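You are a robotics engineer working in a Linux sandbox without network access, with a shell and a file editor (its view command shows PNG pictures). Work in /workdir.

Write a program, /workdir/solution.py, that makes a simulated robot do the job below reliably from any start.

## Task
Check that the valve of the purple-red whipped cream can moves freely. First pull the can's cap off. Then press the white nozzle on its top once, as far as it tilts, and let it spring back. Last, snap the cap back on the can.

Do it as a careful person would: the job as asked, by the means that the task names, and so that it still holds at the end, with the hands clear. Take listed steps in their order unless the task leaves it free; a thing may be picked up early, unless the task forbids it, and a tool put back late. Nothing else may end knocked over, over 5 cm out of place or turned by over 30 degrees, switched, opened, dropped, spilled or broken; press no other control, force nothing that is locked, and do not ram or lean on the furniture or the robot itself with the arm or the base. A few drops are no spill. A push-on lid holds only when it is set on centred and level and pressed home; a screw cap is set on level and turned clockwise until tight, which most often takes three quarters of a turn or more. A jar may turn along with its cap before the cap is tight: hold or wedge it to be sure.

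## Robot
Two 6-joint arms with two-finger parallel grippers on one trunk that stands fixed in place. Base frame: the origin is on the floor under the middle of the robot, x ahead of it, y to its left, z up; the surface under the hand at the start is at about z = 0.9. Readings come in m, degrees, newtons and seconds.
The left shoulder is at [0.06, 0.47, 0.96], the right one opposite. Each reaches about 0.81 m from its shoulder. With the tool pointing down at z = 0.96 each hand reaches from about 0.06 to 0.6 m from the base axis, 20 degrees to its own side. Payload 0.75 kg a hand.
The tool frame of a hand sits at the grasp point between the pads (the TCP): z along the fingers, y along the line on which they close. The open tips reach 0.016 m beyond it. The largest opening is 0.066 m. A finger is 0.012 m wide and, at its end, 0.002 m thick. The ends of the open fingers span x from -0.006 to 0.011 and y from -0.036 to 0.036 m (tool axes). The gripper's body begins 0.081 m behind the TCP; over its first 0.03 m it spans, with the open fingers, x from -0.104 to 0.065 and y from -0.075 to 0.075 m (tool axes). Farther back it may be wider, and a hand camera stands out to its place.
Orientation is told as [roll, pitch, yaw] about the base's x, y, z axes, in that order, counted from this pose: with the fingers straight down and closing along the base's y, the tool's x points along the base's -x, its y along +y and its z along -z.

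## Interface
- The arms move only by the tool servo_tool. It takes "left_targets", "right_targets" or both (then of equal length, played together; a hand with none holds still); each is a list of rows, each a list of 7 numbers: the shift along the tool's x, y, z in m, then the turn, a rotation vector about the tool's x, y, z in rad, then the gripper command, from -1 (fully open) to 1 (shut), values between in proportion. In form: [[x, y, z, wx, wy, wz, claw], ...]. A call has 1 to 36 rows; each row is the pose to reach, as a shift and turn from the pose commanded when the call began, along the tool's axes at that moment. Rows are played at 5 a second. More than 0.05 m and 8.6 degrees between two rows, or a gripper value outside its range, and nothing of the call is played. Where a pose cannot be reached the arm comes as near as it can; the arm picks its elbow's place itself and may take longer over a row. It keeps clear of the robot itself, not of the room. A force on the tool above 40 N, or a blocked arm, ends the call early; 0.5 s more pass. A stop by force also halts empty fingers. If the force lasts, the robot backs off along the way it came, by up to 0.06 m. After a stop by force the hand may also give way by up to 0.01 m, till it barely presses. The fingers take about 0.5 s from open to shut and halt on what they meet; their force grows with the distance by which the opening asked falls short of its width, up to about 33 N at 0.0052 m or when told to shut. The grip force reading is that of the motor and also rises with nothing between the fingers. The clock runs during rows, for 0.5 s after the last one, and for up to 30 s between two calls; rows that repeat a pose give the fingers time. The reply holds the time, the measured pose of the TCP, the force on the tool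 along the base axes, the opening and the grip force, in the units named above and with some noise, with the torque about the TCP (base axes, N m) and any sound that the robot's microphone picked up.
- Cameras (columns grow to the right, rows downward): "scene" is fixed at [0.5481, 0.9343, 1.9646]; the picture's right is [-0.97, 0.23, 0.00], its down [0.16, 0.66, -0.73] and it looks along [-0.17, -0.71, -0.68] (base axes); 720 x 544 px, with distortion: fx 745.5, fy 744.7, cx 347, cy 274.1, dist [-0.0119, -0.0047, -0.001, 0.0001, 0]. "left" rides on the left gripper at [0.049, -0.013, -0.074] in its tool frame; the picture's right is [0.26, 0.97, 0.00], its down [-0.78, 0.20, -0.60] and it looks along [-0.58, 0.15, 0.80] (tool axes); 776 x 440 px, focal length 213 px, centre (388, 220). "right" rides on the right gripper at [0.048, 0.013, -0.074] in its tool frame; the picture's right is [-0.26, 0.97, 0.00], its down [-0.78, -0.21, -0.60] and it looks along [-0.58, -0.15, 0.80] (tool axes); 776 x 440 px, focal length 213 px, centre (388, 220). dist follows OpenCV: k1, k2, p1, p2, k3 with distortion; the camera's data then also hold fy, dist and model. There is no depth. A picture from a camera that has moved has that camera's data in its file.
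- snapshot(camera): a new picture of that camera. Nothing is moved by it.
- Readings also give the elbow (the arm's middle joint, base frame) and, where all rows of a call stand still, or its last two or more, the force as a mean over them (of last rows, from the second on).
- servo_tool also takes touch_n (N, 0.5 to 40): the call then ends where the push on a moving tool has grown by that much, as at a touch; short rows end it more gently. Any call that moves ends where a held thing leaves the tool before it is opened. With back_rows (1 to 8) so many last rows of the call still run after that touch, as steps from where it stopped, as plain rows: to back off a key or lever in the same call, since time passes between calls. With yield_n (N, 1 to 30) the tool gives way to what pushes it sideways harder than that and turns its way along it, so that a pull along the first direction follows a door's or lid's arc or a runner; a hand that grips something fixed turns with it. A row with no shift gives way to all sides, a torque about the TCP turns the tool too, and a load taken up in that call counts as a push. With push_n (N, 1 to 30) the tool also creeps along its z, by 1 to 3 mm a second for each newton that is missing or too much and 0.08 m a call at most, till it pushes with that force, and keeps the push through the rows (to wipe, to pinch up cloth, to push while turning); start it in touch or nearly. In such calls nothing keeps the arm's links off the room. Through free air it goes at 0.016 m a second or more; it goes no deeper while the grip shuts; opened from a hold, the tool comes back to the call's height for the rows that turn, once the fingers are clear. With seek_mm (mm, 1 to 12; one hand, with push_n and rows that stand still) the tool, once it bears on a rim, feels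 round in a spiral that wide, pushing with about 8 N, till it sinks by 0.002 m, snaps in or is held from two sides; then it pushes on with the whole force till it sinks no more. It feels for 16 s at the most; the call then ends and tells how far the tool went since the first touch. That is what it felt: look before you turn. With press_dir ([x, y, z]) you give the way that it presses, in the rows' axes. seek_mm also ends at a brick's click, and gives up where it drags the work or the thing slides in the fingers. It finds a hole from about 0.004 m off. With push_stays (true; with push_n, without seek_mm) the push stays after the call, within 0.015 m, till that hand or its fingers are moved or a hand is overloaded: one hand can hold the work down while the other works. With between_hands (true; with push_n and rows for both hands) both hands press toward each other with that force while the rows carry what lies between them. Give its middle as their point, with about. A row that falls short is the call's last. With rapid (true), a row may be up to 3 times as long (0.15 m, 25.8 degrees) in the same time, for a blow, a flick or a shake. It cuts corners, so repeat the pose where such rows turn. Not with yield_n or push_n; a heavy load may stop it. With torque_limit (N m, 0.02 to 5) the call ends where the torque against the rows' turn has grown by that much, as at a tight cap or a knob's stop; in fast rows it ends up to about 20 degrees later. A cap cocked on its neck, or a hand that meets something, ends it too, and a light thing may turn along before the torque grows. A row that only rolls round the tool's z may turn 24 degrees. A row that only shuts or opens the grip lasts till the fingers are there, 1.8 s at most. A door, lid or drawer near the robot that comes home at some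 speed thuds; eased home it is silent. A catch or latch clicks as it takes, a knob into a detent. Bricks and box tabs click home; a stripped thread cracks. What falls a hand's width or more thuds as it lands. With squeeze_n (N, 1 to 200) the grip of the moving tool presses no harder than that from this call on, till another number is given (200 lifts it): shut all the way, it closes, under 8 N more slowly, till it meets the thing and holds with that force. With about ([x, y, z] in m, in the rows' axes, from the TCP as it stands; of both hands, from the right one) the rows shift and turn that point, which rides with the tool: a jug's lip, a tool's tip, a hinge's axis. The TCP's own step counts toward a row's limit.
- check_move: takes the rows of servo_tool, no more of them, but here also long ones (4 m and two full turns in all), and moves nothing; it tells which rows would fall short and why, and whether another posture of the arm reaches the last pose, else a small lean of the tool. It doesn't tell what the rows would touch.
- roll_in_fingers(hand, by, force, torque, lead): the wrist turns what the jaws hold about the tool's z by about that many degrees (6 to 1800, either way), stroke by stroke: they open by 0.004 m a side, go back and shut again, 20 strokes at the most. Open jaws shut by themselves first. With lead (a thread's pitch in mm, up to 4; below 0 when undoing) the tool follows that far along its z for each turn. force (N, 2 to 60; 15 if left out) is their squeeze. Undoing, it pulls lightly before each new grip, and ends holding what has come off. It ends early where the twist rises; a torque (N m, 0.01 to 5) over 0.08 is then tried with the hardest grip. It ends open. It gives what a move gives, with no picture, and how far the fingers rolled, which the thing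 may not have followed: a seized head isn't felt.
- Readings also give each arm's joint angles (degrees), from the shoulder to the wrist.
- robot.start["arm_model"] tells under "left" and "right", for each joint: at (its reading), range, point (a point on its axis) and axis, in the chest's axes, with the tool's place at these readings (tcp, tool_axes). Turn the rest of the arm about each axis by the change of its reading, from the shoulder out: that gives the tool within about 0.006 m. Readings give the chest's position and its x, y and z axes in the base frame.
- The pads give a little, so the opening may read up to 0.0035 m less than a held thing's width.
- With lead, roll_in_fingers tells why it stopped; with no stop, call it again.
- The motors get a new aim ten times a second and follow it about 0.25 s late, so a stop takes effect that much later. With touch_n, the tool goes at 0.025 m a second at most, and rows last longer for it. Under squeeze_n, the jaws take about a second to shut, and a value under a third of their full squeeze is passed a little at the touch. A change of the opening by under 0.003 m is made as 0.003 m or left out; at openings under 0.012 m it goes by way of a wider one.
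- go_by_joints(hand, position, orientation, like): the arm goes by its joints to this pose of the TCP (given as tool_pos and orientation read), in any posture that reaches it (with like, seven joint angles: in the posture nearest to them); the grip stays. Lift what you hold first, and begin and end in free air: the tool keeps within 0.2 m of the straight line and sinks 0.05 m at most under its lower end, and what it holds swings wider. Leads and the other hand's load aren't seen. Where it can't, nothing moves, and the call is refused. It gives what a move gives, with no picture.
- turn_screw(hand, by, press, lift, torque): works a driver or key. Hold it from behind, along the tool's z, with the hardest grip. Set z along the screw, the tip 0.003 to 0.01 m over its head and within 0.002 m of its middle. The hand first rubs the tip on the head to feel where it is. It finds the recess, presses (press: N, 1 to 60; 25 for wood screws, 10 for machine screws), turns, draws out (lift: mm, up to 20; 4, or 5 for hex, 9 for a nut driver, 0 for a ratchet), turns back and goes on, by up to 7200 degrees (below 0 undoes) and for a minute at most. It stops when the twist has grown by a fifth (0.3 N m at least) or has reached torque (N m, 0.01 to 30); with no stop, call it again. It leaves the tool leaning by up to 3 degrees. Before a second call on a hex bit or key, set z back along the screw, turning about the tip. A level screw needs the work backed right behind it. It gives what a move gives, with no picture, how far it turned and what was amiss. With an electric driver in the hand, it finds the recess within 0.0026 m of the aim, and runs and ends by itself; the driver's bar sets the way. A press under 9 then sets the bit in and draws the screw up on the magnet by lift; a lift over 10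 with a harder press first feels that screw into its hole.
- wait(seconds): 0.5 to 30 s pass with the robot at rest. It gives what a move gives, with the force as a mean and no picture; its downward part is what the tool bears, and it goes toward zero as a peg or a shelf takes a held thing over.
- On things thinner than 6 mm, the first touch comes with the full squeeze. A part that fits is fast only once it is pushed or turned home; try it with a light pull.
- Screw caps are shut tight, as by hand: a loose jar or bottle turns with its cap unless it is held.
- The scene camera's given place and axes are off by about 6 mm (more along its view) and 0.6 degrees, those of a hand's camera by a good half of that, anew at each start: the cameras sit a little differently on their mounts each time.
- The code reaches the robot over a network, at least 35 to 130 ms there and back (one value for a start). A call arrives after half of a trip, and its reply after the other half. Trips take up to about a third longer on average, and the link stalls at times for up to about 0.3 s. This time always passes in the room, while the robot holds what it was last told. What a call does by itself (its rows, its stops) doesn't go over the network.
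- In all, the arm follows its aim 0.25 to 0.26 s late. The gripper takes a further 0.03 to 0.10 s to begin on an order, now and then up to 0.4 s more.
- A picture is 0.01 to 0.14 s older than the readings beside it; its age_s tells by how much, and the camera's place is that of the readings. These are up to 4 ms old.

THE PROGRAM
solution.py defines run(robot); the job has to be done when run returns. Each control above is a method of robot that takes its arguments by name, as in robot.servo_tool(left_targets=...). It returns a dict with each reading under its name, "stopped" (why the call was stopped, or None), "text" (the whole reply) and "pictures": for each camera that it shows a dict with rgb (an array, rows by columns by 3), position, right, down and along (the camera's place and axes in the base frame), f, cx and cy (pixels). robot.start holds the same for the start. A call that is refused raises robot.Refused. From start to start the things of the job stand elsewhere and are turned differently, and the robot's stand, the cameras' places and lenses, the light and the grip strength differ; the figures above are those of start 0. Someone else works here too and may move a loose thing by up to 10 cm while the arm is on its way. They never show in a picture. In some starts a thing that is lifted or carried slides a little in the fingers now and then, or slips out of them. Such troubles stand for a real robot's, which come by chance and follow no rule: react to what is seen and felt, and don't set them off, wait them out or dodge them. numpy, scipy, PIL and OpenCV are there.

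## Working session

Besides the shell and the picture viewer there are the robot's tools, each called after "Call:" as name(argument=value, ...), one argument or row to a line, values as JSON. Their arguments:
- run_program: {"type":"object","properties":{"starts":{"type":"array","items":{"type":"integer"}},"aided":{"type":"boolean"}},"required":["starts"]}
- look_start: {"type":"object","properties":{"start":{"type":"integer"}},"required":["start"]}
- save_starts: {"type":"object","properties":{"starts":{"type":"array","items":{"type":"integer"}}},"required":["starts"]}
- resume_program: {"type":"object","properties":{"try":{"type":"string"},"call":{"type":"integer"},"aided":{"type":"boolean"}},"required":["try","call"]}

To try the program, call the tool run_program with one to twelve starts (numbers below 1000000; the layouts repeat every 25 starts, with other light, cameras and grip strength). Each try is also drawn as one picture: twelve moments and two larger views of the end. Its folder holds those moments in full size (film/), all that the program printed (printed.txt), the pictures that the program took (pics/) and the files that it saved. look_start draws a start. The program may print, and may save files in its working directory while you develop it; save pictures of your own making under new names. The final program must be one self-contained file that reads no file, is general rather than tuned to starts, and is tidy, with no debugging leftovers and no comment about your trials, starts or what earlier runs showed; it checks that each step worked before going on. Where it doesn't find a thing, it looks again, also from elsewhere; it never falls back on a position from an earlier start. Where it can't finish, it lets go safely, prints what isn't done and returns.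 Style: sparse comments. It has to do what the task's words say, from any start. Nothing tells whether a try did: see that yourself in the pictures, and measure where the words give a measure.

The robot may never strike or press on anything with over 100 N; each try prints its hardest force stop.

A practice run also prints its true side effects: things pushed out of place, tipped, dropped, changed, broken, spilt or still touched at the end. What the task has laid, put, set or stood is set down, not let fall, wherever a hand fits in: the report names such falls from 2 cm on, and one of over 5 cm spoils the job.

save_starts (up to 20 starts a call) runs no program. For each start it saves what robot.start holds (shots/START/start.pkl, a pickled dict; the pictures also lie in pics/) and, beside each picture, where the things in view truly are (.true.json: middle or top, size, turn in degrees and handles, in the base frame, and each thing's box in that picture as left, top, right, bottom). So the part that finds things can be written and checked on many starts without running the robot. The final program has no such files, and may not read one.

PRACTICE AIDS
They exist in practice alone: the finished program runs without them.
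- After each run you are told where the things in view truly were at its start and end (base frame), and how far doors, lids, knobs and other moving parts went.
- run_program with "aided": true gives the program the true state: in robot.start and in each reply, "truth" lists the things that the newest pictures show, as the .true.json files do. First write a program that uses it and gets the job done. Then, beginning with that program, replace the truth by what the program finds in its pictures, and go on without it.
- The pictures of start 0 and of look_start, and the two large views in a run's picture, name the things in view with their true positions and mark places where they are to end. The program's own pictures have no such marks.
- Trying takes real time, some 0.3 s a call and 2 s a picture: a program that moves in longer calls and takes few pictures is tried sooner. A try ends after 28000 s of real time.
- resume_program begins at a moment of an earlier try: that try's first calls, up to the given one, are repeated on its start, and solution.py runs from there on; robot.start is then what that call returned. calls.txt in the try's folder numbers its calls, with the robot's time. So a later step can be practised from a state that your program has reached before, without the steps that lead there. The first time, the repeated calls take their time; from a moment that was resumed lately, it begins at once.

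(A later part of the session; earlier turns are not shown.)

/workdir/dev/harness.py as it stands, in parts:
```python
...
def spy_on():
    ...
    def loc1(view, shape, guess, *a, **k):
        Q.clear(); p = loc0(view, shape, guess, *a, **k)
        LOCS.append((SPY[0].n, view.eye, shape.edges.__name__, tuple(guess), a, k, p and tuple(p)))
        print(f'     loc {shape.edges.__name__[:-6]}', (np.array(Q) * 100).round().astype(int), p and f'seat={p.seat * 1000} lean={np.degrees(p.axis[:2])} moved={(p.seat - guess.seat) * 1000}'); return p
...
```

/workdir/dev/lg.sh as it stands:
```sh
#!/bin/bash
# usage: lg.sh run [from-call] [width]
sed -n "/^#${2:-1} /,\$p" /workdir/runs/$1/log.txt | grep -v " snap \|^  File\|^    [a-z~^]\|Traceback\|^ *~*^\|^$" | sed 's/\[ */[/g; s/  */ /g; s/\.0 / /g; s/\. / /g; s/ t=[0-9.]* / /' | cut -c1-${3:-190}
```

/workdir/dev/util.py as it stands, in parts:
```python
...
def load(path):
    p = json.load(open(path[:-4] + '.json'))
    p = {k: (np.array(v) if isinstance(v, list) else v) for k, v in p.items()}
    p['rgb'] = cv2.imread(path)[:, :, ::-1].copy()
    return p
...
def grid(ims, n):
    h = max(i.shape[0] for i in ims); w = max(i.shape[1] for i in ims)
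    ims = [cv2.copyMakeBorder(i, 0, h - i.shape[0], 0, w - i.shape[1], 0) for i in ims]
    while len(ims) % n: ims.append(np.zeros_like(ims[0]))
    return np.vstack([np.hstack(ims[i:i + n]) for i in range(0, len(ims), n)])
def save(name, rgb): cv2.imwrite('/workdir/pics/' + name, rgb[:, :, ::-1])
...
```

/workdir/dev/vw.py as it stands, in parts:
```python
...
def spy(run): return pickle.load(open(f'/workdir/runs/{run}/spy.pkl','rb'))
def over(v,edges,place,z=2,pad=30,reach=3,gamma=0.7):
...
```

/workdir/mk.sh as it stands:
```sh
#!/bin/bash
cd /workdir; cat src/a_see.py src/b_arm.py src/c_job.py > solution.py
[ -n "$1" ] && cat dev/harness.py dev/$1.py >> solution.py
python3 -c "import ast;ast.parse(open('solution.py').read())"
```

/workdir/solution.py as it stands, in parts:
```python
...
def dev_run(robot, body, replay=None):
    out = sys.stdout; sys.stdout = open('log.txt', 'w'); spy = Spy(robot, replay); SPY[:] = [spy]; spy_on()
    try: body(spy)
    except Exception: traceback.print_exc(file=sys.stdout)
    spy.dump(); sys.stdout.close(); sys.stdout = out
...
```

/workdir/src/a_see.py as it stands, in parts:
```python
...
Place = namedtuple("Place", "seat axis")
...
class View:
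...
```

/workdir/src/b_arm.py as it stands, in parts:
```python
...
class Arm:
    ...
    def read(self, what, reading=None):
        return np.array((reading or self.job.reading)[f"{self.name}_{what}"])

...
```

Call:
run_program(
  starts=[19,7],
  aided=true,
)

```text
start 19: the program ran to its end; ended at 200 s after 192 calls; force stops 0; side effects: cream can is still touched; picture: runs/025_start19/film.png
truly, at the start (base frame, m): whipped cream can middle [0.422, 0.001, 0.984], turned 31.0 degrees; can cap middle [0.422, 0.001, 1.088], turned 31.0 degrees; stemless glass middle [0.62, 0.59, 0.96], turned -92.0 degrees; measuring jug middle [0.325, 0.84, 0.972], turned -80.0 degrees
truly, at the end (base frame, m): whipped cream can middle [0.422, 0.001, 0.984], turned 30.0 degrees; can cap middle [0.422, 0.001, 1.088], turned 20.0 degrees; banana slice middle [0.635, 0.002, 0.937], turned 74.0 degrees; banana slice middle [0.647, 0.031, 0.934], turned -38.0 degrees; banana slice middle [0.666, -0.026, 0.939], turned -150.0 degrees; banana slice middle [0.666, 0.004, 0.931], turned 46.0 degrees; banana slice middle [0.667, 0.052, 0.931], turned -120.0 degrees; banana slice middle [0.697, -0.021, 0.932], turned 129.0 degrees; embossed plate middle [0.702, 0.026, 0.929], turned -78.0 degrees; banana slice middle [0.701, 0.091, 0.936], turned 159.0 degrees; banana slice middle [0.718, 0.032, 0.939], turned 99.0 degrees; banana slice middle [0.728, 0.002, 0.946], turned -93.0 degrees; banana slice middle [0.726, 0.0, 0.939], turned -176.0 degrees; banana slice middle [0.725, 0.0, 0.931], turned 101.0 degrees; banana slice middle [0.727, -0.03, 0.934], turned -65.0 degrees; banana slice middle [0.728, 0.034, 0.94], turned -81.0 degrees
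truly, parts that move: stand mixer beater turns from 0 (shut) to 180 (open) degrees: 0 at the start, 0 to 0 on the way, 0 at the end; cream nozzle turns from 0 (shut) to 14 (open) degrees: -0 at the start, -0 to -0 on the way, -0 at the end; valve stem turns from -14 (shut) to 14 (open) degrees: 0 at the start, 0 to 0 on the way, -0 at the end

start 7: the program ran to its end; ended at 597 s after 686 calls; force stops 4, the hardest at 40 N; side effects: cream can is still touched; picture: runs/025_start7/film.png
truly, at the start (base frame, m): whipped cream can middle [0.379, -0.115, 0.984], turned -12.0 degrees; can cap middle [0.379, -0.115, 1.088], turned -12.0 degrees; measuring jug middle [0.375, 0.69, 0.972], turned -80.0 degrees; kitchen scale tare button middle [0.498, 0.599, 0.919], slid to -0.0 (shut 0.0, open 0.002); kitchen scale middle [0.58, 0.66, 0.909], turned -86.0 degrees; stemless glass middle [0.67, 0.44, 0.96], turned -92.0 degrees
truly, at the end (base frame, m): whipped cream can middle [0.382, -0.114, 0.984], turned -14.0 degrees; can cap middle [0.382, -0.114, 1.088], turned -26.0 degrees; banana slice middle [0.685, -0.148, 0.937], turned 74.0 degrees; banana slice middle [0.697, -0.119, 0.934], turned -38.0 degrees; banana slice middle [0.717, -0.098, 0.931], turned -120.0 degrees; banana slice middle [0.716, -0.146, 0.931], turned 46.0 degrees; banana slice middle [0.716, -0.176, 0.939], turned -150.0 degrees; banana slice middle [0.747, -0.171, 0.932], turned 129.0 degrees; banana slice middle [0.751, -0.059, 0.936], turned 159.0 degrees; embossed plate middle [0.752, -0.124, 0.929], turned -78.0 degrees; banana slice middle [0.768, -0.118, 0.939], turned 99.0 degrees; banana slice middle [0.778, -0.116, 0.94], turned -81.0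 degrees; banana slice middle [0.776, -0.15, 0.939], turned -176.0 degrees; banana slice middle [0.776, -0.084, 0.932], turned 74.0 degrees; banana slice middle [0.778, -0.148, 0.946], turned -93.0 degrees; banana slice middle [0.775, -0.15, 0.931], turned 101.0 degrees
truly, parts that move: kitchen scale tare button slides from 0 (shut) to 2 (open) mm: -0 at the start, -0 to -0 on the way, -0 at the end; cream nozzle turns from 0 (shut) to 14 (open) degrees: -0 at the start, -0 to -0 on the way, -0 at the end; valve stem turns from -14 (shut) to 14 (open) degrees: 0 at the start, 0 to 0 on the way, 0 at the end
```

```bash
cd /workdir && cat > dev/ex.py <<'E'
import sys,re
L=open(f'/workdir/runs/{sys.argv[1]}/log.txt').read().split('\n'); out=''; last=None
for l in L:
    m=re.match(r'#(\d+) \w+/(tug|push_home) (\w) t=\S+ p=\[(.*?)\] F=\[(.*?)\] op=(\S+).*cap=\[(.*?)\]/(\d+)',l)
    if m:
        z=float(m.group(4).split()[2]); F=m.group(5).split()[2]
        if last!=m.group(2): out+=f'\n      #{m.group(1)} {m.group(2)} z0={z}:'; z0=z
        last=m.group(2)
        out+=f' {F}N/{z-z0:.1f}'+(f'/t{m.group(8)}' if m.group(8)!='0' else '')+''.join(' '+h.upper() for h in re.findall(r'heard: (\w+)',l))+('!' if 'stopped' in l else '')
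    elif l.startswith('#') and ' snap ' not in l:
        last=None
        if 'heard' in l: out+='\n      '+l.split(' t=')[0]+' '+str(re.findall(r'heard: (\w+)',l))
    elif 'TRY' in l or 'HELD' in l or 'Error' in l or 'Trouble' in l: out+='\n'+l
print(out)
E
python3 dev/ex.py 025_start19; python3 dev/ex.py 025_start7
```

```text
   TRY 0.012
   HELD corner=0.5 pad=12.1 ahead=0.0 side=-0.3 op=34.7 grip=33.4
      #32 tug z0=1085.6: -20N/0.0 -27N/0.0 -27N/1.4 -7N/47.0/t6 POP
   HELD corner=2.9 pad=14.5 ahead=0.9 side=-0.4 op=33.3 grip=32.9
      #55 push_home z0=1088.5: 5N/0.0 16N/-0.2 14N/-0.4 28N/-0.4 34N/-1.8 SNAP
   TRY 0.009
   HELD corner=-1.4 pad=10.2 ahead=-0.1 side=-0.3 op=33.5 grip=33.1
      #74 tug z0=1083.6: -16N/0.0 -14N/0.0 -8N/31.3/t4 POP
   HELD corner=3.3 pad=14.9 ahead=0.5 side=-0.4 op=33.2 grip=32.8
      #96 push_home z0=1088.8: 0N/0.0 7N/-0.3 22N/-0.4 24N/-1.2 SNAP
   TRY 0.006
   HELD corner=-2.0 pad=9.5 ahead=0.3 side=-0.2 op=33.5 grip=33.0
      #114 tug z0=1101.0: -6N/0.0/t2 POP
   HELD corner=1.8 pad=13.4 ahead=-0.3 side=-0.2 op=33.8 grip=33.0
      #131 push_home z0=1087.4: 5N/0.0/t1 12N/-0.3 25N/-0.6 28N/-0.9 32N/-2.5 SNAP
   TRY 0.009
   HELD corner=-2.3 pad=9.3 ahead=-0.3 side=-0.3 op=33.8 grip=32.6
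      #149 tug z0=1083.1: -13N/0.0 -12N/0.3 -4N/37.3/t5 POP
   HELD corner=2.9 pad=14.5 ahead=0.9 side=-0.2 op=33.2 grip=32.5
      #167 push_home z0=1088.2: 1N/0.0 16N/-0.2 16N/-0.4 32N/-1.4 SNAP
   TRY 0.012
   HELD corner=0.6 pad=12.2 ahead=0.6 side=-0.4 op=33.3 grip=32.8
      #184 tug z0=1085.7: -21N/0.0 -18N/0.3 -29N/2.4 -23N/3.5 -23N/5.7 -27N/8.4

   TRY 0.012
   HELD corner=0.6 pad=12.2 ahead=0.3 side=0.2 op=34.7 grip=30.9
      #32 tug z0=1086.2: -16N/0.0 -19N/0.1 POP
      #43 lower_cap/move r ['snap']
   TRY 0.009
   HELD corner=-1.8 pad=9.8 ahead=-2.0 side=0.2 op=34.3 grip=31.3
      #78 tug z0=1083.8: -17N/0.0 -23N/0.0 -7N/25.2/t3 POP
   HELD corner=2.5 pad=14.1 ahead=0.5 side=0.7 op=33.0 grip=30.8
      #101 push_home z0=1088.3: 1N/0.0 10N/-0.3 17N/-0.4 22N/-0.6 27N/-1.4 38N/-1.5 -1N/-1.3!
      #131 push_home z0=1088.9: -7N/0.0/t1 7N/-1.2/t1 20N/-1.3/t1 16N/-1.4/t1 27N/-1.5/t1 27N/-1.5/t1 32N/-1.6/t1
   HELD corner=3.0 pad=14.6 ahead=0.0 side=0.8 op=33.0 grip=31.3
      #156 push_home z0=1088.2: 2N/0.0 14N/0.0 15N/-0.1 26N/-0.1 28N/-0.1 32N/-0.3 32N/-0.5
      #174 push_home z0=1091.2: -4N/0.0 9N/-3.1 8N/-3.2 24N/-3.3 31N/-3.7 35N/-3.8 37N/-4.7
   HELD corner=3.6 pad=15.2 ahead=1.2 side=0.6 op=33.0 grip=30.8
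      #199 push_home z0=1088.6: -1N/0.0 12N/-0.1 14N/-0.1 25N/-0.1 28N/-0.4 35N/-1.3 38N/-3.2
      #217 push_home z0=1086.7: -8N/0.0 0N/-1.0 11N/-1.1 9N/-1.2 21N/-1.2 21N/-1.2 24N/-1.2
   TRY 0.006
   HELD corner=-2.4 pad=9.2 ahead=-1.0 side=0.4 op=33.7 grip=31.0
   HELD corner=1.5 pad=13.1 ahead=-1.3 side=0.1 op=33.3 grip=30.8
      #261 push_home z0=1086.7: 6N/0.0 14N/0.0 16N/0.0 23N/-0.2 32N/-0.3 34N/-0.5 36N/-0.8
      #279 push_home z0=1086.6: 3N/0.0 9N/-0.1 17N/-0.2 24N/-0.3 22N/-0.3 25N/-0.4 39N/-0.4
   HELD corner=3.2 pad=14.8 ahead=0.0 side=0.3 op=33.0 grip=30.7
      #306 push_home z0=1088.5: 5N/0.0 17N/-0.1 18N/-0.1 27N/-0.2 27N/-0.3 34N/-0.5 33N/-0.9
      #324 push_home z0=1090.8: -7N/0.0 4N/-2.2 8N/-2.3 19N/-2.9 23N/-3.0 29N/-3.1 29N/-3.4
   HELD corner=1.4 pad=12.9 ahead=-0.3 side=0.6 op=33.3 grip=31.4
      #349 push_home z0=1086.6: 1N/0.0 15N/-0.1 18N/-0.2 27N/-0.2 28N/-0.6 37N/-1.0 39N/-1.6
      #367 push_home z0=1086.2: -2N/0.0 7N/-0.4 14N/-0.5 21N/-0.6 19N/-0.7 26N/-0.8 30N/-1.0
   TRY 0.009
   HELD corner=-0.7 pad=10.9 ahead=1.0 side=0.4 op=33.7 grip=31.2
   HELD corner=3.0 pad=14.5 ahead=-0.2 side=0.5 op=33.3 grip=30.8
      #408 push_home z0=1088.1: 8N/0.0 8N/-0.1 19N/-0.1 29N/-0.2 27N/-0.4 28N/-0.5 30N/-1.2
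      #426 push_home z0=1087.9: 1N/0.0 10N/-0.2 16N/-0.4 26N/-0.5 25N/-0.6 30N/-0.7 34N/-1.8
   HELD corner=2.7 pad=14.3 ahead=-0.2 side=0.5 op=33.0 grip=31.1
      #455 push_home z0=1087.9: 5N/0.0 14N/-0.1 18N/-0.2 28N/-0.3 29N/-0.6 37N/-1.6 38N/-2.9
      #473 push_home z0=1085.8: -3N/0.0 0N/0.1 2N/0.2/t1 13N/0.1/t1 12N/0.1/t1 15N/0.1/t1 24N/0.1/t1
   HELD corner=5.3 pad=16.9 ahead=-0.3 side=-0.0 op=32.7 grip=30.4
      #504 push_home z0=1090.4: 3N/0.0 17N/-0.1 15N/-0.1 25N/-0.2 26N/-0.4 28N/-0.5 39N/-1.5
      #522 push_home z0=1089.8: 0N/0.0/t1 3N/-0.1 13N/-0.1 13N/-0.3 22N/-0.3 25N/-0.6 30N/-1.0
   TRY 0.012
   HELD corner=2.0 pad=13.6 ahead=0.4 side=0.6 op=33.3 grip=30.7
   HELD corner=0.2 pad=11.9 ahead=-0.1 side=0.1 op=33.7 grip=31.4
      #565 push_home z0=1085.7: 8N/0.0 16N/-0.1 17N/-0.1 23N/-0.2 26N/-0.3 29N/-1.0 36N/-2.4
      #583 push_home z0=1083.4: 0N/0.0 7N/0.0 15N/0.0 24N/-0.1 26N/-0.1 34N/-0.4 34N/-0.5
   HELD corner=3.0 pad=14.6 ahead=-0.6 side=-0.1 op=33.3 grip=30.8
      #608 push_home z0=1088.4: 1N/0.0 4N/0.0 19N/-0.1 21N/-0.2 36N/-0.3 38N/-0.9 0N/-1.5!
      #625 push_home z0=1089.6: -5N/0.0 14N/-2.4 17N/-2.5 27N/-2.5 34N/-2.6 30N/-2.9 39N/-4.0
   HELD corner=2.8 pad=14.4 ahead=-0.2 side=0.6 op=33.0 grip=30.9
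      #656 push_home z0=1088.1: 8N/0.0 12N/-0.1 20N/-0.1 30N/-0.2 29N/-1.3 33N/-2.0 0N/-4.2!
      #673 push_home z0=1084.6: -1N/0.0 10N/-0.2 19N/-0.3 28N/-0.6 28N/-1.3 -4N/-1.1!
```

```bash
cd /workdir && dev/lg.sh 025_start7 30 190 | grep -v "move miss\|loc \|zero " | sed 's/noz=[^ ]* //' | head -84; grep -c heard runs/025_start7/log.txt
```

```text
#30 take_cap/grip r p=[373.3 -115.2 1086.1] F=[-1 2 -1] op=34.7 can=[377 -115 984]/0/-12 cap=[377 -115 1088]/0/-11 
 HELD corner=0.6 pad=12.2 ahead=0.3 side=0.2 op=34.7 grip=30.9
#32 body/tug r p=[373.3 -115.3 1086.2] F=[2 1 -16] op=34.7 can=[377 -115 984]/0/-12 cap=[377 -115 1088]/0/-11 
#33 body/tug r p=[373.2 -115.3 1086.3] F=[2 6 -19] op=34.7 can=[377 -115 984]/0/-12 cap=[377 -115 1088]/0/-11 ['heard: pop'] 
 CAP [7.2 1.3 10.4] [-43 -0.7 -37.9] 0.0347
#35 lower_cap/move r p=[378.7 -113.3 1093.1] F=[-9 -11 -6] op=34.7 can=[377 -115 984]/0/-12 cap=[383 -113 1095]/2/-12 
#36 lower_cap/move r p=[373 -115.2 1087.3] F=[10 13 5] op=34.7 can=[377 -115 984]/0/-12 cap=[377 -116 1089]/1/-12 
 MISS [-0.9 0.5 7.8]
#38 lower_cap/move r p=[373.7 -114.5 1087.2] F=[-8 -12 -3] op=34.7 can=[377 -115 984]/0/-12 cap=[377 -115 1089]/0/-13 
#39 lower_cap/move r p=[374.1 -114.3 1087 ] F=[-3 0 12] op=34.7 can=[377 -115 984]/0/-12 cap=[378 -114 1089]/0/-13 
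#40 lower_cap/move r p=[374.4 -113.8 1086.8] F=[-7 -4 10] op=34.7 can=[377 -115 984]/0/-12 cap=[378 -114 1089]/0/-12 
 MISS [-0 1.3 7.1]
#42 lower_cap/move r p=[374.5 -113.6 1086.7] F=[1 2 21] op=34.7 can=[377 -115 984]/0/-12 cap=[378 -114 1089]/0/-12 
#43 lower_cap/move r p=[374 -114 1085.7] F=[0 5 25] op=34.7 can=[377 -114 984]/0/-12 cap=[378 -114 1088]/0/-13 ['heard: snap'] 
#44 lower_cap/move r p=[374 -114 1085.5] F=[1 7 28] op=34.7 can=[377 -114 984]/0/-12 cap=[378 -114 1088]/0/-13 
 MISS [-0.8 0.6 5.8]
#46 lower_cap/move r p=[373.8 -114 1085.5] F=[-8 -9 17] op=34.7 can=[377 -114 984]/0/-12 cap=[377 -114 1088]/0/-13 
#47 lower_cap/move r p=[373.6 -114 1084.9] F=[-10 -5 22] op=34.7 can=[377 -115 984]/0/-12 cap=[377 -115 1088]/0/-13 
#48 lower_cap/move r p=[373.7 -114 1084.7] F=[-7 0 31] op=34.7 can=[377 -115 984]/0/-12 cap=[377 -115 1088]/0/-13 
 MISS [-0.4 0.7 5.1]
#50 lower_cap/move r p=[374.1 -113.8 1084.2] F=[-16 -16 18] op=34.7 can=[377 -115 984]/0/-12 cap=[377 -114 1088]/0/-14 
#51 lower_cap/move r p=[374.2 -113.4 1082.2] F=[-3 1 33] op=34.7 can=[377 -115 984]/0/-12 cap=[377 -115 1088]/0/-17 
#52 lower_cap/move r p=[374.4 -113.3 1082 ] F=[-6 0 32] op=34.3 can=[377 -114 984]/0/-12 cap=[377 -114 1088]/0/-17 
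 CAP [10 0.8 11.2] [-42.6 -0.9 -38.3] 0.0343
 MISS [-0.2 0 -0.2]
#55 grip/relax r p=[374.6 -113.1 1081.7] F=[-4 -1 35] op=34.3 can=[377 -114 984]/0/-12 cap=[377 -114 1088]/0/-18 
#56 leave_cap/grip r p=[373.5 -114.6 1046.3] F=[-1 -1 10] op=66 can=[377 -114 984]/0/-12 cap=[377 -114 1088]/0/-18 
#57 leave_cap/relax r p=[372.9 -115.5 1043.3] F=[2 5 28] op=66 can=[377 -114 984]/0/-12 cap=[377 -114 1088]/0/-18 
 TRY 0.009
#59 close_in/move r p=[372.5 -116.3 1046.3] F=[-8 -2 -7] op=66 can=[377 -115 984]/0/-12 cap=[377 -115 1088]/0/-18 
#60 close_in/move r p=[375.5 -114.1 1062.9] F=[2 3 -5] op=66 can=[377 -115 984]/0/-12 cap=[377 -115 1088]/0/-18 
#61 close_in/move r p=[375.8 -113.7 1078.5] F=[2 1 -8] op=66 can=[377 -115 984]/0/-12 cap=[377 -115 1088]/0/-18 
#63 close_in/move r p=[371.5 -115 1079.7] F=[11 13 5] op=66 can=[377 -115 984]/0/-12 cap=[377 -115 1088]/0/-18 
#64 close_in/move r p=[373.2 -113 1087 ] F=[-1 2 -10] op=66 can=[377 -115 984]/0/-12 cap=[377 -115 1088]/0/-18 
#65 close_in/move r p=[374.2 -115.6 1084.1] F=[8 12 3] op=66 can=[377 -115 984]/0/-12 cap=[377 -115 1088]/0/-18 
#67 close_in/move r p=[371 -114.5 1081.3] F=[11 11 4] op=66 can=[377 -115 984]/0/-12 cap=[377 -115 1088]/0/-18 
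#68 close_in/move r p=[372.1 -116.3 1083.6] F=[1 3 -6] op=66 can=[377 -115 984]/0/-12 cap=[377 -115 1088]/0/-18 
#69 close_in/move r p=[374.4 -113.8 1075.6] F=[-8 -9 -4] op=66 can=[377 -115 984]/0/-12 cap=[377 -115 1088]/0/-18 
#71 close_in/move r p=[371.2 -115.6 1088.3] F=[11 11 3] op=66 can=[377 -115 984]/0/-12 cap=[377 -115 1088]/0/-18 
#72 close_in/move r p=[372.5 -113.9 1076.4] F=[-2 0 4] op=66 can=[377 -115 984]/0/-12 cap=[377 -115 1088]/0/-18 
#73 close_in/move r p=[371.7 -115.9 1084 ] F=[4 6 -4] op=66 can=[377 -115 984]/0/-12 cap=[377 -115 1088]/0/-18 
#75 grip/relax r p=[370.5 -115.2 1083.7] F=[5 7 1] op=66 can=[377 -115 984]/0/-12 cap=[377 -115 1088]/0/-18 
#76 take_cap/grip r p=[371.8 -116.5 1083.7] F=[9 8 6] op=34.3 can=[377 -115 984]/0/-12 cap=[377 -115 1088]/0/-18 
 HELD corner=-1.8 pad=9.8 ahead=-2 side=0.2 op=34.3 grip=31.3
#78 body/tug r p=[371.9 -116.7 1083.8] F=[1 2 -17] op=34.3 can=[377 -115 984]/0/-12 cap=[377 -115 1088]/0/-18 
#79 body/tug r p=[371.7 -116.8 1083.8] F=[-2 0 -23] op=34.3 can=[377 -115 984]/0/-12 cap=[377 -115 1088]/0/-18 
#80 body/tug r p=[371.6 -116.9 1109 ] F=[2 1 -7] op=34.3 can=[377 -115 984]/0/-12 cap=[377 -115 1114]/3/-18 ['heard: pop'] 
 CAP [8.3 0 14.6] [-42.6 1.1 -38.3] 0.0343
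#82 lower_cap/move r p=[370.8 -116.8 1085.6] F=[2 -1 4] op=34.3 can=[377 -115 984]/0/-12 cap=[376 -115 1090]/0/-18 
#83 lower_cap/move r p=[372.1 -116.4 1085.7] F=[-11 -11 -6] op=34.3 can=[377 -115 984]/0/-12 cap=[377 -114 1090]/0/-18 
#84 lower_cap/move r p=[372.3 -116.3 1086 ] F=[-11 -14 -8] op=34.3 can=[377 -115 984]/0/-12 cap=[377 -114 1090]/1/-18 
 MISS [0.4 -0.3 2.6]
#86 lower_cap/move r p=[371.3 -116.7 1085.2] F=[10 9 1] op=34.3 can=[377 -115 984]/0/-12 cap=[377 -115 1089]/1/-18 
#87 lower_cap/move r p=[371.4 -116.7 1085.4] F=[-6 -10 -3] op=34.3 can=[377 -115 984]/0/-12 cap=[377 -115 1090]/1/-19 
#88 lower_cap/move r p=[371.8 -116.4 1084.9] F=[-6 -10 0] op=34.3 can=[377 -115 984]/0/-12 cap=[377 -115 1089]/1/-19 
 MISS [-0.5 -0.5 1.9]
#90 grip/relax r p=[371.3 -116.6 1084.6] F=[-6 -8 -2] op=34.3 can=[377 -115 984]/0/-12 cap=[376 -115 1089]/0/-18 
#91 leave_cap/grip r p=[370.4 -115.8 1082.7] F=[-2 -4 1] op=66 can=[377 -115 984]/0/-12 cap=[377 -115 1089]/0/-24 
#92 leave_cap/relax r p=[369.5 -116.3 1082.3] F=[-6 -6 -8] op=66 can=[377 -115 984]/0/-12 cap=[377 -115 1089]/0/-24 
#94 close_in/move r p=[370.4 -114.8 1088.2] F=[11 11 5] op=66 can=[377 -115 984]/0/-12 cap=[377 -115 1089]/0/-24 
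#95 close_in/move r p=[371.1 -115.2 1088.1] F=[7 7 -1] op=66 can=[377 -115 984]/0/-12 cap=[377 -115 1089]/0/-24 
#96 close_in/move r p=[371.2 -115.5 1088.1] F=[5 8 -1] op=66 can=[377 -115 984]/0/-12 cap=[377 -115 1089]/0/-24 
#98 grip/relax r p=[371.1 -115.4 1088.3] F=[-2 -1 0] op=66 can=[377 -115 984]/0/-12 cap=[377 -115 1089]/0/-24 
#99 take_cap/grip r p=[372.1 -115.7 1088.7] F=[2 0 1] op=33 can=[377 -115 984]/0/-12 cap=[377 -114 1089]/0/-24 
 HELD corner=2.5 pad=14.1 ahead=0.5 side=0.7 op=33 grip=30.8
#101 body/push_home r p=[371.9 -115.9 1088.3] F=[-4 -6 1] op=33 can=[377 -115 984]/0/-12 cap=[377 -115 1089]/0/-24 
 MISS [-0.9 -0.3 0.1]
#103 body/push_home r p=[371.9 -115.8 1088 ] F=[-4 -4 10] op=33 can=[377 -115 984]/0/-12 cap=[377 -115 1089]/0/-24 
 MISS [-1.1 -0.3 0 ]
#105 body/push_home r p=[372 -115.7 1087.9] F=[-2 -5 17] op=33 can=[377 -115 984]/0/-12 cap=[377 -114 1089]/0/-24 
 MISS [-1.2 -0.2 0.1]
#107 body/push_home r p=[372.2 -115.7 1087.7] F=[-4 -3 22] op=33 can=[377 -115 984]/0/-12 cap=[377 -115 1088]/0/-24 
 MISS [-1.1 -0.1 0.6]
#109 body/push_home r p=[372.4 -116.2 1086.9] F=[-1 -3 27] op=33 can=[377 -115 984]/0/-12 cap=[377 -115 1088]/0/-24 
 MISS [-0.9 -0.7 -0.5]
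#111 body/push_home r p=[372.5 -116.2 1086.8] F=[3 1 38] op=33 can=[377 -115 984]/0/-12 cap=[377 -115 1088]/0/-24 
 MISS [-0.7 -0.6 -0.6]
#113 body/push_home r p=[372.7 -116.4 1087 ] F=[-4 -2 -1] op=33 can=[377 -115 984]/0/-12 cap=[377 -115 1088]/0/-24 stopped in row 3 (right hand): the force on the tool passed its 
#114 lower_cap/move r p=[373.4 -115.7 1087.2] F=[-7 -13 -3] op=33.3 can=[377 -115 984]/0/-12 cap=[378 -115 1088]/0/-25 
#115 lower_cap/move r p=[373 -116 1087.6] F=[-4 -4 -9] op=33.3 can=[377 -115 984]/0/-12 cap=[378 -115 1088]/0/-25 
#116 lower_cap/move r p=[373.3 -115.6 1088.9] F=[-2 -4 -9] op=33.3 can=[377 -115 985]/0/-12 cap=[378 -115 1089]/0/-25 
 MISS [-1 -0.7 -0.9]
#118 lower_cap/move r p=[373.9 -115.3 1089.2] F=[10 15 1] op=33.3 can=[379 -115 986]/0/-12 cap=[378 -115 1090]/0/-24 
#119 lower_cap/move r p=[373.7 -115.7 1090.3] F=[-2 -4 -13] op=33.3 can=[379 -115 987]/0/-12 cap=[378 -115 1091]/0/-24 
3
```

```bash
cd /workdir && python3 - <<'E'
import pickle,glob
for d in sorted(glob.glob('runs/02[2345]_*')):
    L=pickle.load(open(d+'/spy.pkl','rb'))
    h=[(i,o.get('heard'),'SNAPSHOT' if o.get('pictures') else '') for i,o in enumerate(L) if o.get('heard') or 'heard' in o.get('text','')]
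    if any(x[2] for x in h) or '025' in d or '023_start19' in d: print(d,h)
L=pickle.load(open('runs/025_start7/spy.pkl','rb'))
print(L[112]['text'][:600]); print([k for k in L[112]]); print(L[113]['text'][:500]); print(L[113]['text'][-300:])
E
```

```text
runs/023_start19 [(36, 'pop', ''), (55, 'click', ''), (158, 'snap', '')]
runs/025_start19 [(35, 'pop', ''), (63, 'snap', ''), (76, 'pop', ''), (102, 'snap', ''), (114, 'pop', ''), (139, 'snap', ''), (151, 'pop', ''), (173, 'snap', '')]
runs/025_start7 [(33, 'pop', ''), (43, 'snap', ''), (80, 'pop', '')]
taken
['stopped', 'text', 'taken', 'truth', 'pictures']
clock: 114.3
left_tool_pos: [0.4011, -0.0899, 1.0241]
left_orientation: [-70.5, -83.4, 12.8]
left_wrist_force: [-3.5, 5.0, -0.4]
left_mean force: [-4.42, 7.58, 8.11]
left_ft_torque: [-0.07, -0.02, -0.01]
left_opening: 0.0647
left_grip_force: 30.6
left_joint angles: [59.1, 29.9, 0.0, 92.0, 2.7, -29.6, 3.9]
left_elbow: [0.1632, 0.2969, 1.19]
right_tool_pos: [0.3727, -0.1164, 1.087]
right_orientation: [6.5, -48.3, 38.2]
right_wrist_force: [-3.5, -2.5, -0.6]
right_mean force: [3.95, 2.01, 40.36]
rig
ion: [0.0, 0.0001, 0.96]
chest axes: [[1.0, 0.0, 0.0001], [0.0, 1.0, -0.0001], [-0.0001, 0.0001, 1.0]]
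stops so far: 1, the hardest at 40 N
stopped in row 3 (right hand): the force on the tool passed its limit at 40 N (the readings are from after the stop); the commanded pose is now the measured one
```

```bash
cd /workdir && dev/lg.sh 025_start7 118 190 | grep -v "move miss\|loc \|zero " | sed 's/noz=[^ ]* //' | head -42; python3 - <<'E'
import pickle,glob
L=pickle.load(open('/workdir/runs/025_start7/spy.pkl','rb'))
for n in (31,81,100,108,112,117):
    print(n,[t for t in L[n]['truth'] if t['name']=='can cap'])
E
```

```text
#118 lower_cap/move r p=[373.9 -115.3 1089.2] F=[10 15 1] op=33.3 can=[379 -115 986]/0/-12 cap=[378 -115 1090]/0/-24 
#119 lower_cap/move r p=[373.7 -115.7 1090.3] F=[-2 -4 -13] op=33.3 can=[379 -115 987]/0/-12 cap=[378 -115 1091]/0/-24 
#120 lower_cap/move r p=[373.9 -115.6 1090.7] F=[-9 -13 -14] op=33.3 can=[379 -115 987]/0/-12 cap=[378 -114 1091]/0/-24 
 MISS [-1.3 -1.2 -0.5]
#122 lower_cap/move r p=[374.4 -115 1090.9] F=[-11 -15 -12] op=33.3 can=[379 -114 988]/0/-12 cap=[379 -114 1091]/0/-24 
#123 lower_cap/move r p=[375.6 -114.3 1091.3] F=[-13 -14 -16] op=33.3 can=[381 -114 988]/0/-12 cap=[380 -113 1092]/0/-24 
 MISS [-1.5 -1.1 -0.5]
#125 lower_cap/move r p=[376.9 -113.5 1091.6] F=[-11 -15 -14] op=33.3 can=[382 -113 988]/0/-12 cap=[381 -113 1092]/0/-24 
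#126 lower_cap/move r p=[377.7 -112.9 1091.8] F=[-12 -16 -15] op=33.3 can=[383 -113 989]/1/-12 cap=[382 -112 1092]/1/-24 
 MISS [-1.4 -1.2 -0.6]
#128 lower_cap/move r p=[378.5 -112.3 1092.1] F=[-13 -16 -13] op=33 can=[384 -112 989]/1/-12 cap=[383 -111 1093]/1/-24 
#129 lower_cap/move r p=[379.7 -111.7 1092.6] F=[-14 -17 -16] op=33 can=[385 -112 989]/1/-11 cap=[384 -111 1093]/1/-24 
 MISS [-0.9 -0.7 -0.8]
#131 body/push_home r p=[378.1 -113.2 1088.9] F=[-1 -4 -7] op=33 can=[382 -114 985]/1/-12 cap=[383 -112 1089]/1/-24 
 MISS [-1.2 -0.8 -0.8]
#133 body/push_home r p=[377.9 -113.4 1087.7] F=[0 1 7] op=33 can=[382 -114 984]/1/-12 cap=[382 -113 1088]/1/-24 
 MISS [-1 -0.8 -0.4]
#135 body/push_home r p=[377.9 -113.4 1087.6] F=[3 4 20] op=33 can=[381 -114 984]/1/-12 cap=[382 -113 1088]/1/-24 
 MISS [-1.1 -0.7 -0.4]
#137 body/push_home r p=[377.9 -113.5 1087.5] F=[-3 -6 16] op=33 can=[381 -114 984]/1/-12 cap=[382 -113 1088]/1/-24 
 MISS [-1.1 -0.7 -0.3]
#139 body/push_home r p=[377.9 -113.5 1087.4] F=[-1 0 27] op=33 can=[381 -114 984]/1/-12 cap=[382 -113 1088]/1/-24 
 MISS [-1 -0.7 -0.5]
#141 body/push_home r p=[377.8 -113.6 1087.4] F=[-2 -1 27] op=33 can=[381 -114 984]/1/-12 cap=[382 -113 1088]/1/-25 
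 MISS [-1.1 -0.9 -0.4]
#143 body/push_home r p=[377.7 -113.6 1087.3] F=[0 -3 32] op=33 can=[381 -114 984]/0/-12 cap=[382 -113 1088]/1/-25 
 MISS [-1 -0.7 -0.4]
#145 grip/relax r p=[377.5 -114.2 1087.3] F=[-7 -9 -10] op=33.3 can=[382 -114 984]/0/-12 cap=[382 -113 1088]/0/-25 
#146 leave_cap/grip r p=[378 -113.5 1088.4] F=[-1 -2 -2] op=66 can=[381 -114 984]/0/-12 cap=[381 -114 1088]/0/-25 
#147 leave_cap/relax r p=[377.3 -112.8 1089.2] F=[-1 0 -7] op=66 can=[381 -114 984]/0/-12 cap=[381 -114 1088]/0/-25 
#149 close_in/move r p=[375.9 -113 1098.3] F=[10 12 6] op=66 can=[381 -114 984]/0/-12 cap=[381 -114 1088]/0/-25 
#150 close_in/move r p=[376.8 -115 1091.3] F=[2 0 7] op=66 can=[381 -114 984]/0/-12 cap=[381 -114 1088]/0/-25 
#151 close_in/move r p=[376.3 -113.7 1088.4] F=[1 -1 6] op=66 can=[381 -114 984]/0/-12 cap=[381 -114 1088]/0/-25 
#153 grip/relax r p=[376.5 -114.2 1088.3] F=[1 -1 -1] op=66 can=[381 -114 984]/0/-12 cap=[381 -114 1088]/0/-25 
#154 take_cap/grip r p=[376.9 -114.9 1088.2] F=[-2 -4 0] op=33 can=[381 -114 984]/0/-12 cap=[381 -114 1088]/0/-25 
 HELD corner=3 pad=14.6 ahead=0 side=0.8 op=33 grip=31.3
#156 body/push_home r p=[376.9 -114.8 1088.2] F=[1 0 2] op=33 can=[381 -114 984]/0/-12 cap=[381 -114 1088]/0/-25 
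 MISS [-0.2 0.2 -0 ]
#158 body/push_home r p=[376.8 -114.7 1088.2] F=[5 3 14] op=33 can=[381 -114 984]/0/-12 cap=[381 -114 1088]/0/-26 
 MISS [-0.1 0.4 -0.2]
#160 body/push_home r p=[376.8 -114.8 1088.1] F=[3 1 15] op=33 can=[381 -114 984]/0/-12 cap=[381 -114 1088]/0/-26 
 MISS [-0.3 0.2 -0.2]
31 [{'name': 'can cap', 'centre': [0.377, -0.115, 1.088], 'size': [0.036, 0.035, 0.039], 'yaw': -11.0, 'tilt': 0, 'foot_top_z': [1.068, 1.107]}]
81 [{'name': 'can cap', 'centre': [0.377, -0.115, 1.114], 'size': [0.036, 0.035, 0.039], 'yaw': -18.0, 'tilt': 3, 'foot_top_z': [1.093, 1.134]}]
100 [{'name': 'can cap', 'centre': [0.377, -0.114, 1.089], 'size': [0.036, 0.035, 0.039], 'yaw': -24.0, 'tilt': 0, 'foot_top_z': [1.07, 1.109]}]
108 [{'name': 'can cap', 'centre': [0.377, -0.115, 1.088], 'size': [0.036, 0.035, 0.039], 'yaw': -24.0, 'tilt': 0, 'foot_top_z': [1.068, 1.107]}]
112 [{'name': 'can cap', 'centre': [0.377, -0.115, 1.088], 'size': [0.036, 0.035, 0.039], 'yaw': -24.0, 'tilt': 0, 'foot_top_z': [1.068, 1.107]}]
117 [{'name': 'can cap', 'centre': [0.378, -0.115, 1.089], 'size': [0.036, 0.035, 0.039], 'yaw': -25.0, 'tilt': 0, 'foot_top_z': [1.07, 1.109]}]
```

```bash
cd /workdir && dev/lg.sh 023_start19 84 190 | grep -v "move miss\|loc \|zero \|MISS" | sed 's/noz=[^ ]* //' | head -24; cat runs/025_start7/calls.txt | sed -n 108,116p | cut -c1-200
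```

```text
#84 snap_cap/move l p=[417.9 5.1 1084.2] F=[-3 6 0] op=33.8 can=[421 2 984]/0/32 cap=[423 2 1090]/4/24 
#85 snap_cap/move l p=[416 3.9 1084.3] F=[9 -10 1] op=33.8 can=[421 2 984]/0/32 cap=[421 1 1090]/4/23 
#87 attempt/snap_cap l p=[416 3.9 1084 ] F=[5 -5 8] op=33.8 can=[421 2 984]/0/32 cap=[421 1 1090]/4/23 
#89 attempt/snap_cap l p=[416.6 3.7 1082.9] F=[2 -3 14] op=33.8 can=[421 2 984]/0/32 cap=[422 0 1089]/1/23 
#91 attempt/snap_cap l p=[416.8 3.7 1082.6] F=[1 -1 18] op=33.8 can=[421 2 984]/0/31 cap=[422 0 1089]/1/22 
#93 attempt/snap_cap l p=[416.9 3.5 1082.5] F=[-1 3 20] op=33.8 can=[421 2 984]/0/31 cap=[422 0 1089]/1/22 
#95 attempt/snap_cap l p=[417.1 3.2 1082.4] F=[4 -4 32] op=33.8 can=[421 2 984]/0/31 cap=[422 0 1088]/1/22 
#97 attempt/snap_cap l p=[417.2 3.1 1082.3] F=[4 -5 36] op=33.8 can=[421 2 984]/0/31 cap=[422 0 1088]/1/22 
#99 raise_cap/move l p=[417.8 2.4 1138.2] F=[-12 16 -11] op=33.8 can=[421 2 984]/0/31 cap=[423 -1 1144]/1/22 
 CAP [8.4 -0 13.4] [-45.1 -0.9 -35.3] 0.0338
#101 snap_cap/move l p=[417.1 4.2 1138.8] F=[11 -13 4] op=33.8 can=[421 2 984]/0/31 cap=[423 0 1145]/2/23 
#102 snap_cap/move l p=[415.5 3.3 1138.2] F=[13 -18 8] op=33.7 can=[421 2 984]/0/31 cap=[421 0 1144]/2/22 
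 CAP [8.4 0 13.6] [-45.1 -0.8 -35.4] 0.0337
#104 snap_cap/move l p=[414.9 4.8 1102.7] F=[3 -4 7] op=33.7 can=[421 2 984]/0/31 cap=[420 1 1109]/2/22 
#106 snap_cap/move l p=[415.6 4.8 1088.3] F=[4 -2 7] op=33.7 can=[421 2 984]/0/31 cap=[421 1 1094]/2/22 
#108 attempt/snap_cap l p=[415.9 5.7 1086.1] F=[1 -3 5] op=33.7 can=[421 2 984]/0/31 cap=[421 2 1092]/1/22 
#110 attempt/snap_cap l p=[415.6 5.4 1082.7] F=[0 0 13] op=33.7 can=[421 2 984]/0/31 cap=[421 2 1089]/1/22 
#112 attempt/snap_cap l p=[415.9 5.1 1082.4] F=[-3 5 16] op=33.8 can=[421 2 984]/0/31 cap=[421 1 1089]/1/22 
#114 attempt/snap_cap l p=[416 5 1082.3] F=[-2 2 22] op=33.8 can=[421 2 984]/0/31 cap=[421 1 1089]/1/22 
#116 attempt/snap_cap l p=[416 5 1082.2] F=[6 -6 33] op=33.8 can=[421 2 984]/0/31 cap=[421 1 1089]/1/22 
#118 attempt/snap_cap l p=[416.1 4.9 1083.1] F=[-3 3 -2] op=33.7 can=[421 2 984]/0/31 cap=[421 1 1089]/1/22 stopped in row 2 (left hand): the force on the tool passed its limit at
#120 raise_cap/move l p=[416.3 4.6 1132.7] F=[-12 16 -10] op=33.7 can=[421 2 984]/0/31 cap=[422 1 1139]/1/22 
 CAP [8 -0.3 13.3] [-45.6 -0.8 -34.6] 0.0337
#122 snap_cap/move l p=[416.4 3.7 1135.7] F=[11 -16 7] op=33.7 can=[421 2 984]/0/31 cap=[422 0 1142]/1/22 
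108 110.4 s snapshot
109 111.7 s servo_tool
110 111.8 s snapshot
111 113.1 s servo_tool
112 113.1 s snapshot
113 114.3 s servo_tool
114 115.4 s servo_tool
115 116.6 s servo_tool
116 117.8 s servo_tool
```

```bash
cd /workdir && cat dev/held.py; cat dev/vw.py | head -40; grep -n -A1 "#34 " runs/025_start7/log.txt | cut -c1-200; ls runs/025_start7/pics | head -30
```

```text
import sys; sys.path[:0]=['dev','.']
from vw import *
np.set_printoptions(precision=1,suppress=True,linewidth=200)
L=spy(sys.argv[1]); h=sys.argv[2]
for n in range(int(sys.argv[3]),min(int(sys.argv[4])+1,len(L))):
    o=L[n]
    if h+'_tool_pos' not in o: continue
    T={t['name']:t for t in o.get('truth',[])}
    if 'whipped cream can' not in T or 'valve stem' not in T: continue
    c,p=np.array(T['whipped cream can']['centre']),np.array(T['valve stem']['pivot'])
    R=Rotation.from_euler('xyz',o[h+'_orientation'],True).as_matrix()@HAND_DOWN
    print(n,(c+(p-c)*43/83-o[h+'_tool_pos'])@R*1000,'base',(c-(p-c))*1000,o[h+'_opening'],o[h+'_grip_force'],np.array(o[h+'_wrist_force'])@R,T['cream nozzle']['now'])
import sys; sys.path[:0]=['dev','.']
from util import load,grid,save,pickle,glob
import importlib; from solution import *
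def spy(run): return pickle.load(open(f'/workdir/runs/{run}/spy.pkl','rb'))
def over(v,edges,place,z=2,pad=30,reach=3,gamma=0.7):
    P,T,N=(np.vstack(a) for a in zip(*edges(v.eye,place))); uv,n=v.across(P,T,N); off,ok=edge_offsets(v,uv,n,reach)
    lo=np.maximum(uv.min(0)-pad,0).astype(int); hi=np.minimum(uv.max(0)+pad,v.size).astype(int)
    im=cv2.resize((255*(v.rgb[lo[1]:hi[1],lo[0]:hi[0]]/255)**gamma).astype(np.uint8),None,fx=z,fy=z,interpolation=cv2.INTER_CUBIC)
    for p,nn,o,k in zip(uv,n,off,ok):
        cv2.circle(im,tuple(((p-lo)*z).astype(int)),1,(0,255,0) if k else (0,120,255),-1)
        if k: cv2.line(im,tuple(((p-lo)*z).astype(int)),tuple(((p+nn*o-lo)*z).astype(int)),(255,255,0),1)
    return im
61:#34 body/check_cap snap right
62-     loc cap [93 35 81 81 29] seat=[ 372.3 -112.1 1072.4] lean=[ 1.2 -0.3] moved=[-1.   0.4  6.1]
000_left.json
000_left.png
000_right.json
000_right.png
000_scene.json
000_scene.png
001_scene.json
001_scene.png
004_left.json
004_left.png
005_right.json
005_right.png
007_scene.json
007_scene.png
010_right.json
010_right.png
011_left.json
011_left.png
014_left.json
014_left.png
018_left.json
018_left.png
026_right.json
026_right.png
028_right.json
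028_right.png
033_right.json
033_right.png
036_right.json
036_right.png
```

```bash
cd /workdir && cat > dev/lc.py <<'E'
"""overlay a logged locate: lc.py RUN N [N...]; left the guess, right the result"""
import sys; sys.path[:0]=['dev','.']
from vw import *
def views(run):
    L=spy(run); out=[]
    for n,eye,name,guess,a,k,p in pickle.load(open(f'/workdir/runs/{run}/locs.pkl','rb')):
        out.append((n,eye,name,Place(*guess),a,k,p and Place(*p),L))
    return out
if __name__=='__main__':
    ims=[]; L=spy(sys.argv[1])
    for n,eye,name,guess,a,k,p in pickle.load(open(f'/workdir/runs/{sys.argv[1]}/locs.pkl','rb')):
        if str(n) in sys.argv[2:]:
            v=View(list(L[n]['pictures'].values())[0]); v.eye,v.axes=eye
            ims+=[over(v,globals()[name],Place(*q),z=3) for q in (guess,p) if q]
    save('lc.png',grid(ims,2))
E
sed -i 's/LOCS.append((SPY\[0\].n, view.eye,/LOCS.append((SPY[0].n, (view.eye, view.axes),/' dev/harness.py
python3 - <<'E'
import sys; sys.path[:0]=['dev','.']
from vw import *
L=spy('025_start7'); ims=[]
for n in (31,34,81):
    im=list(L[n]['pictures'].values())[0]['rgb'][90:330,230:520]; ims.append(cv2.resize(np.asarray(im),None,fx=2,fy=2,interpolation=cv2.INTER_CUBIC))
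save('t.png',grid(ims,3))
E
```

```text
(no output)
```

View /workdir/pics/t.png

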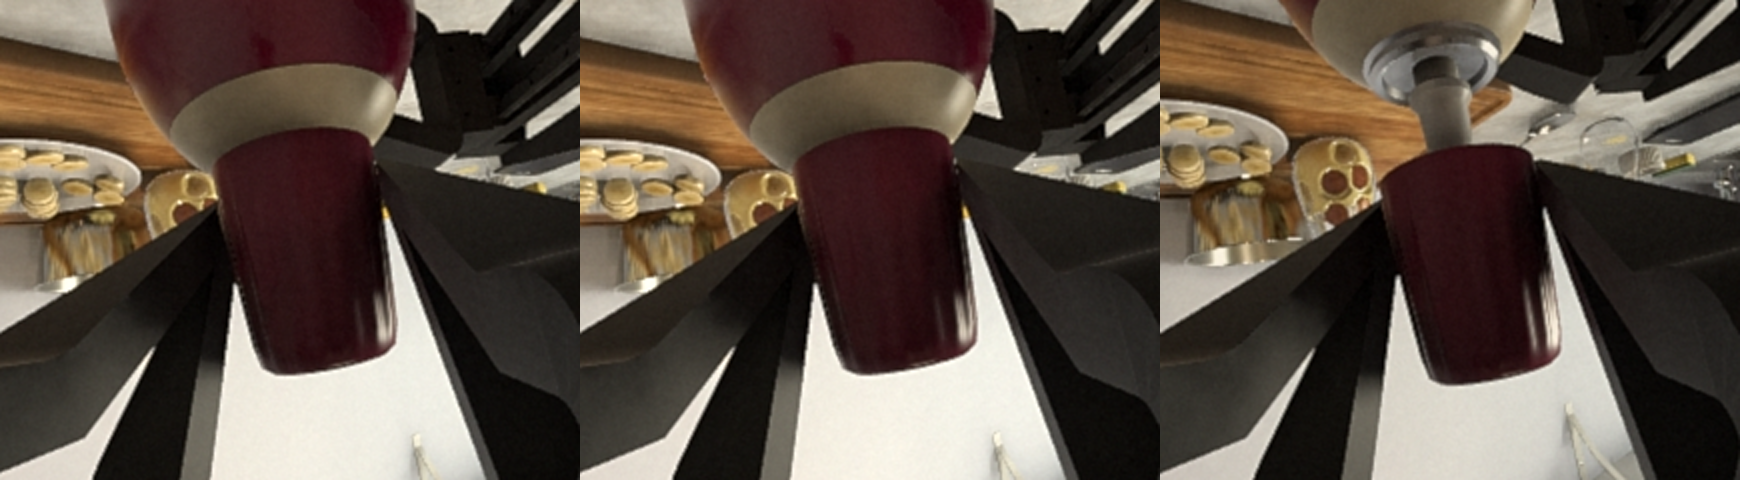

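```bash
cd /workdir && ./mk.sh x2 && cat > dev/rp.py <<'E'
"""offline replay of a run with the present solution.py: rp.py RUN [ncalls]"""
import sys,os; sys.path[:0]=['/workdir']
import solution
class Fake:
    class Refused(Exception): pass
    start=None
    def __getattr__(s,n): raise KeyError('end of replay')
os.makedirs('/workdir/runs/rp',exist_ok=True); os.chdir('/workdir/runs/rp')
solution.dev_run(Fake(), solution.body, replay=(sys.argv[1], int(sys.argv[2]) if len(sys.argv)>2 else 9999))
E
python3 dev/rp.py 025_start7 36; grep -A1 "^#3[14] " runs/rp/log.txt; python3 dev/lc.py rp 31 34
```

```text
#31 track/glance snap right
     loc can [72 75 75 75 75] seat=[ 373.5 -112.4 1066.1] lean=[0.9 0.3] moved=[ 0.2  0.2 -0.1]
--
#34 body/check_cap snap right
     loc cap [93 35 81 81 29] seat=[ 372.3 -112.1 1072.4] lean=[ 1.2 -0.3] moved=[-1.   0.4  6.1]
```

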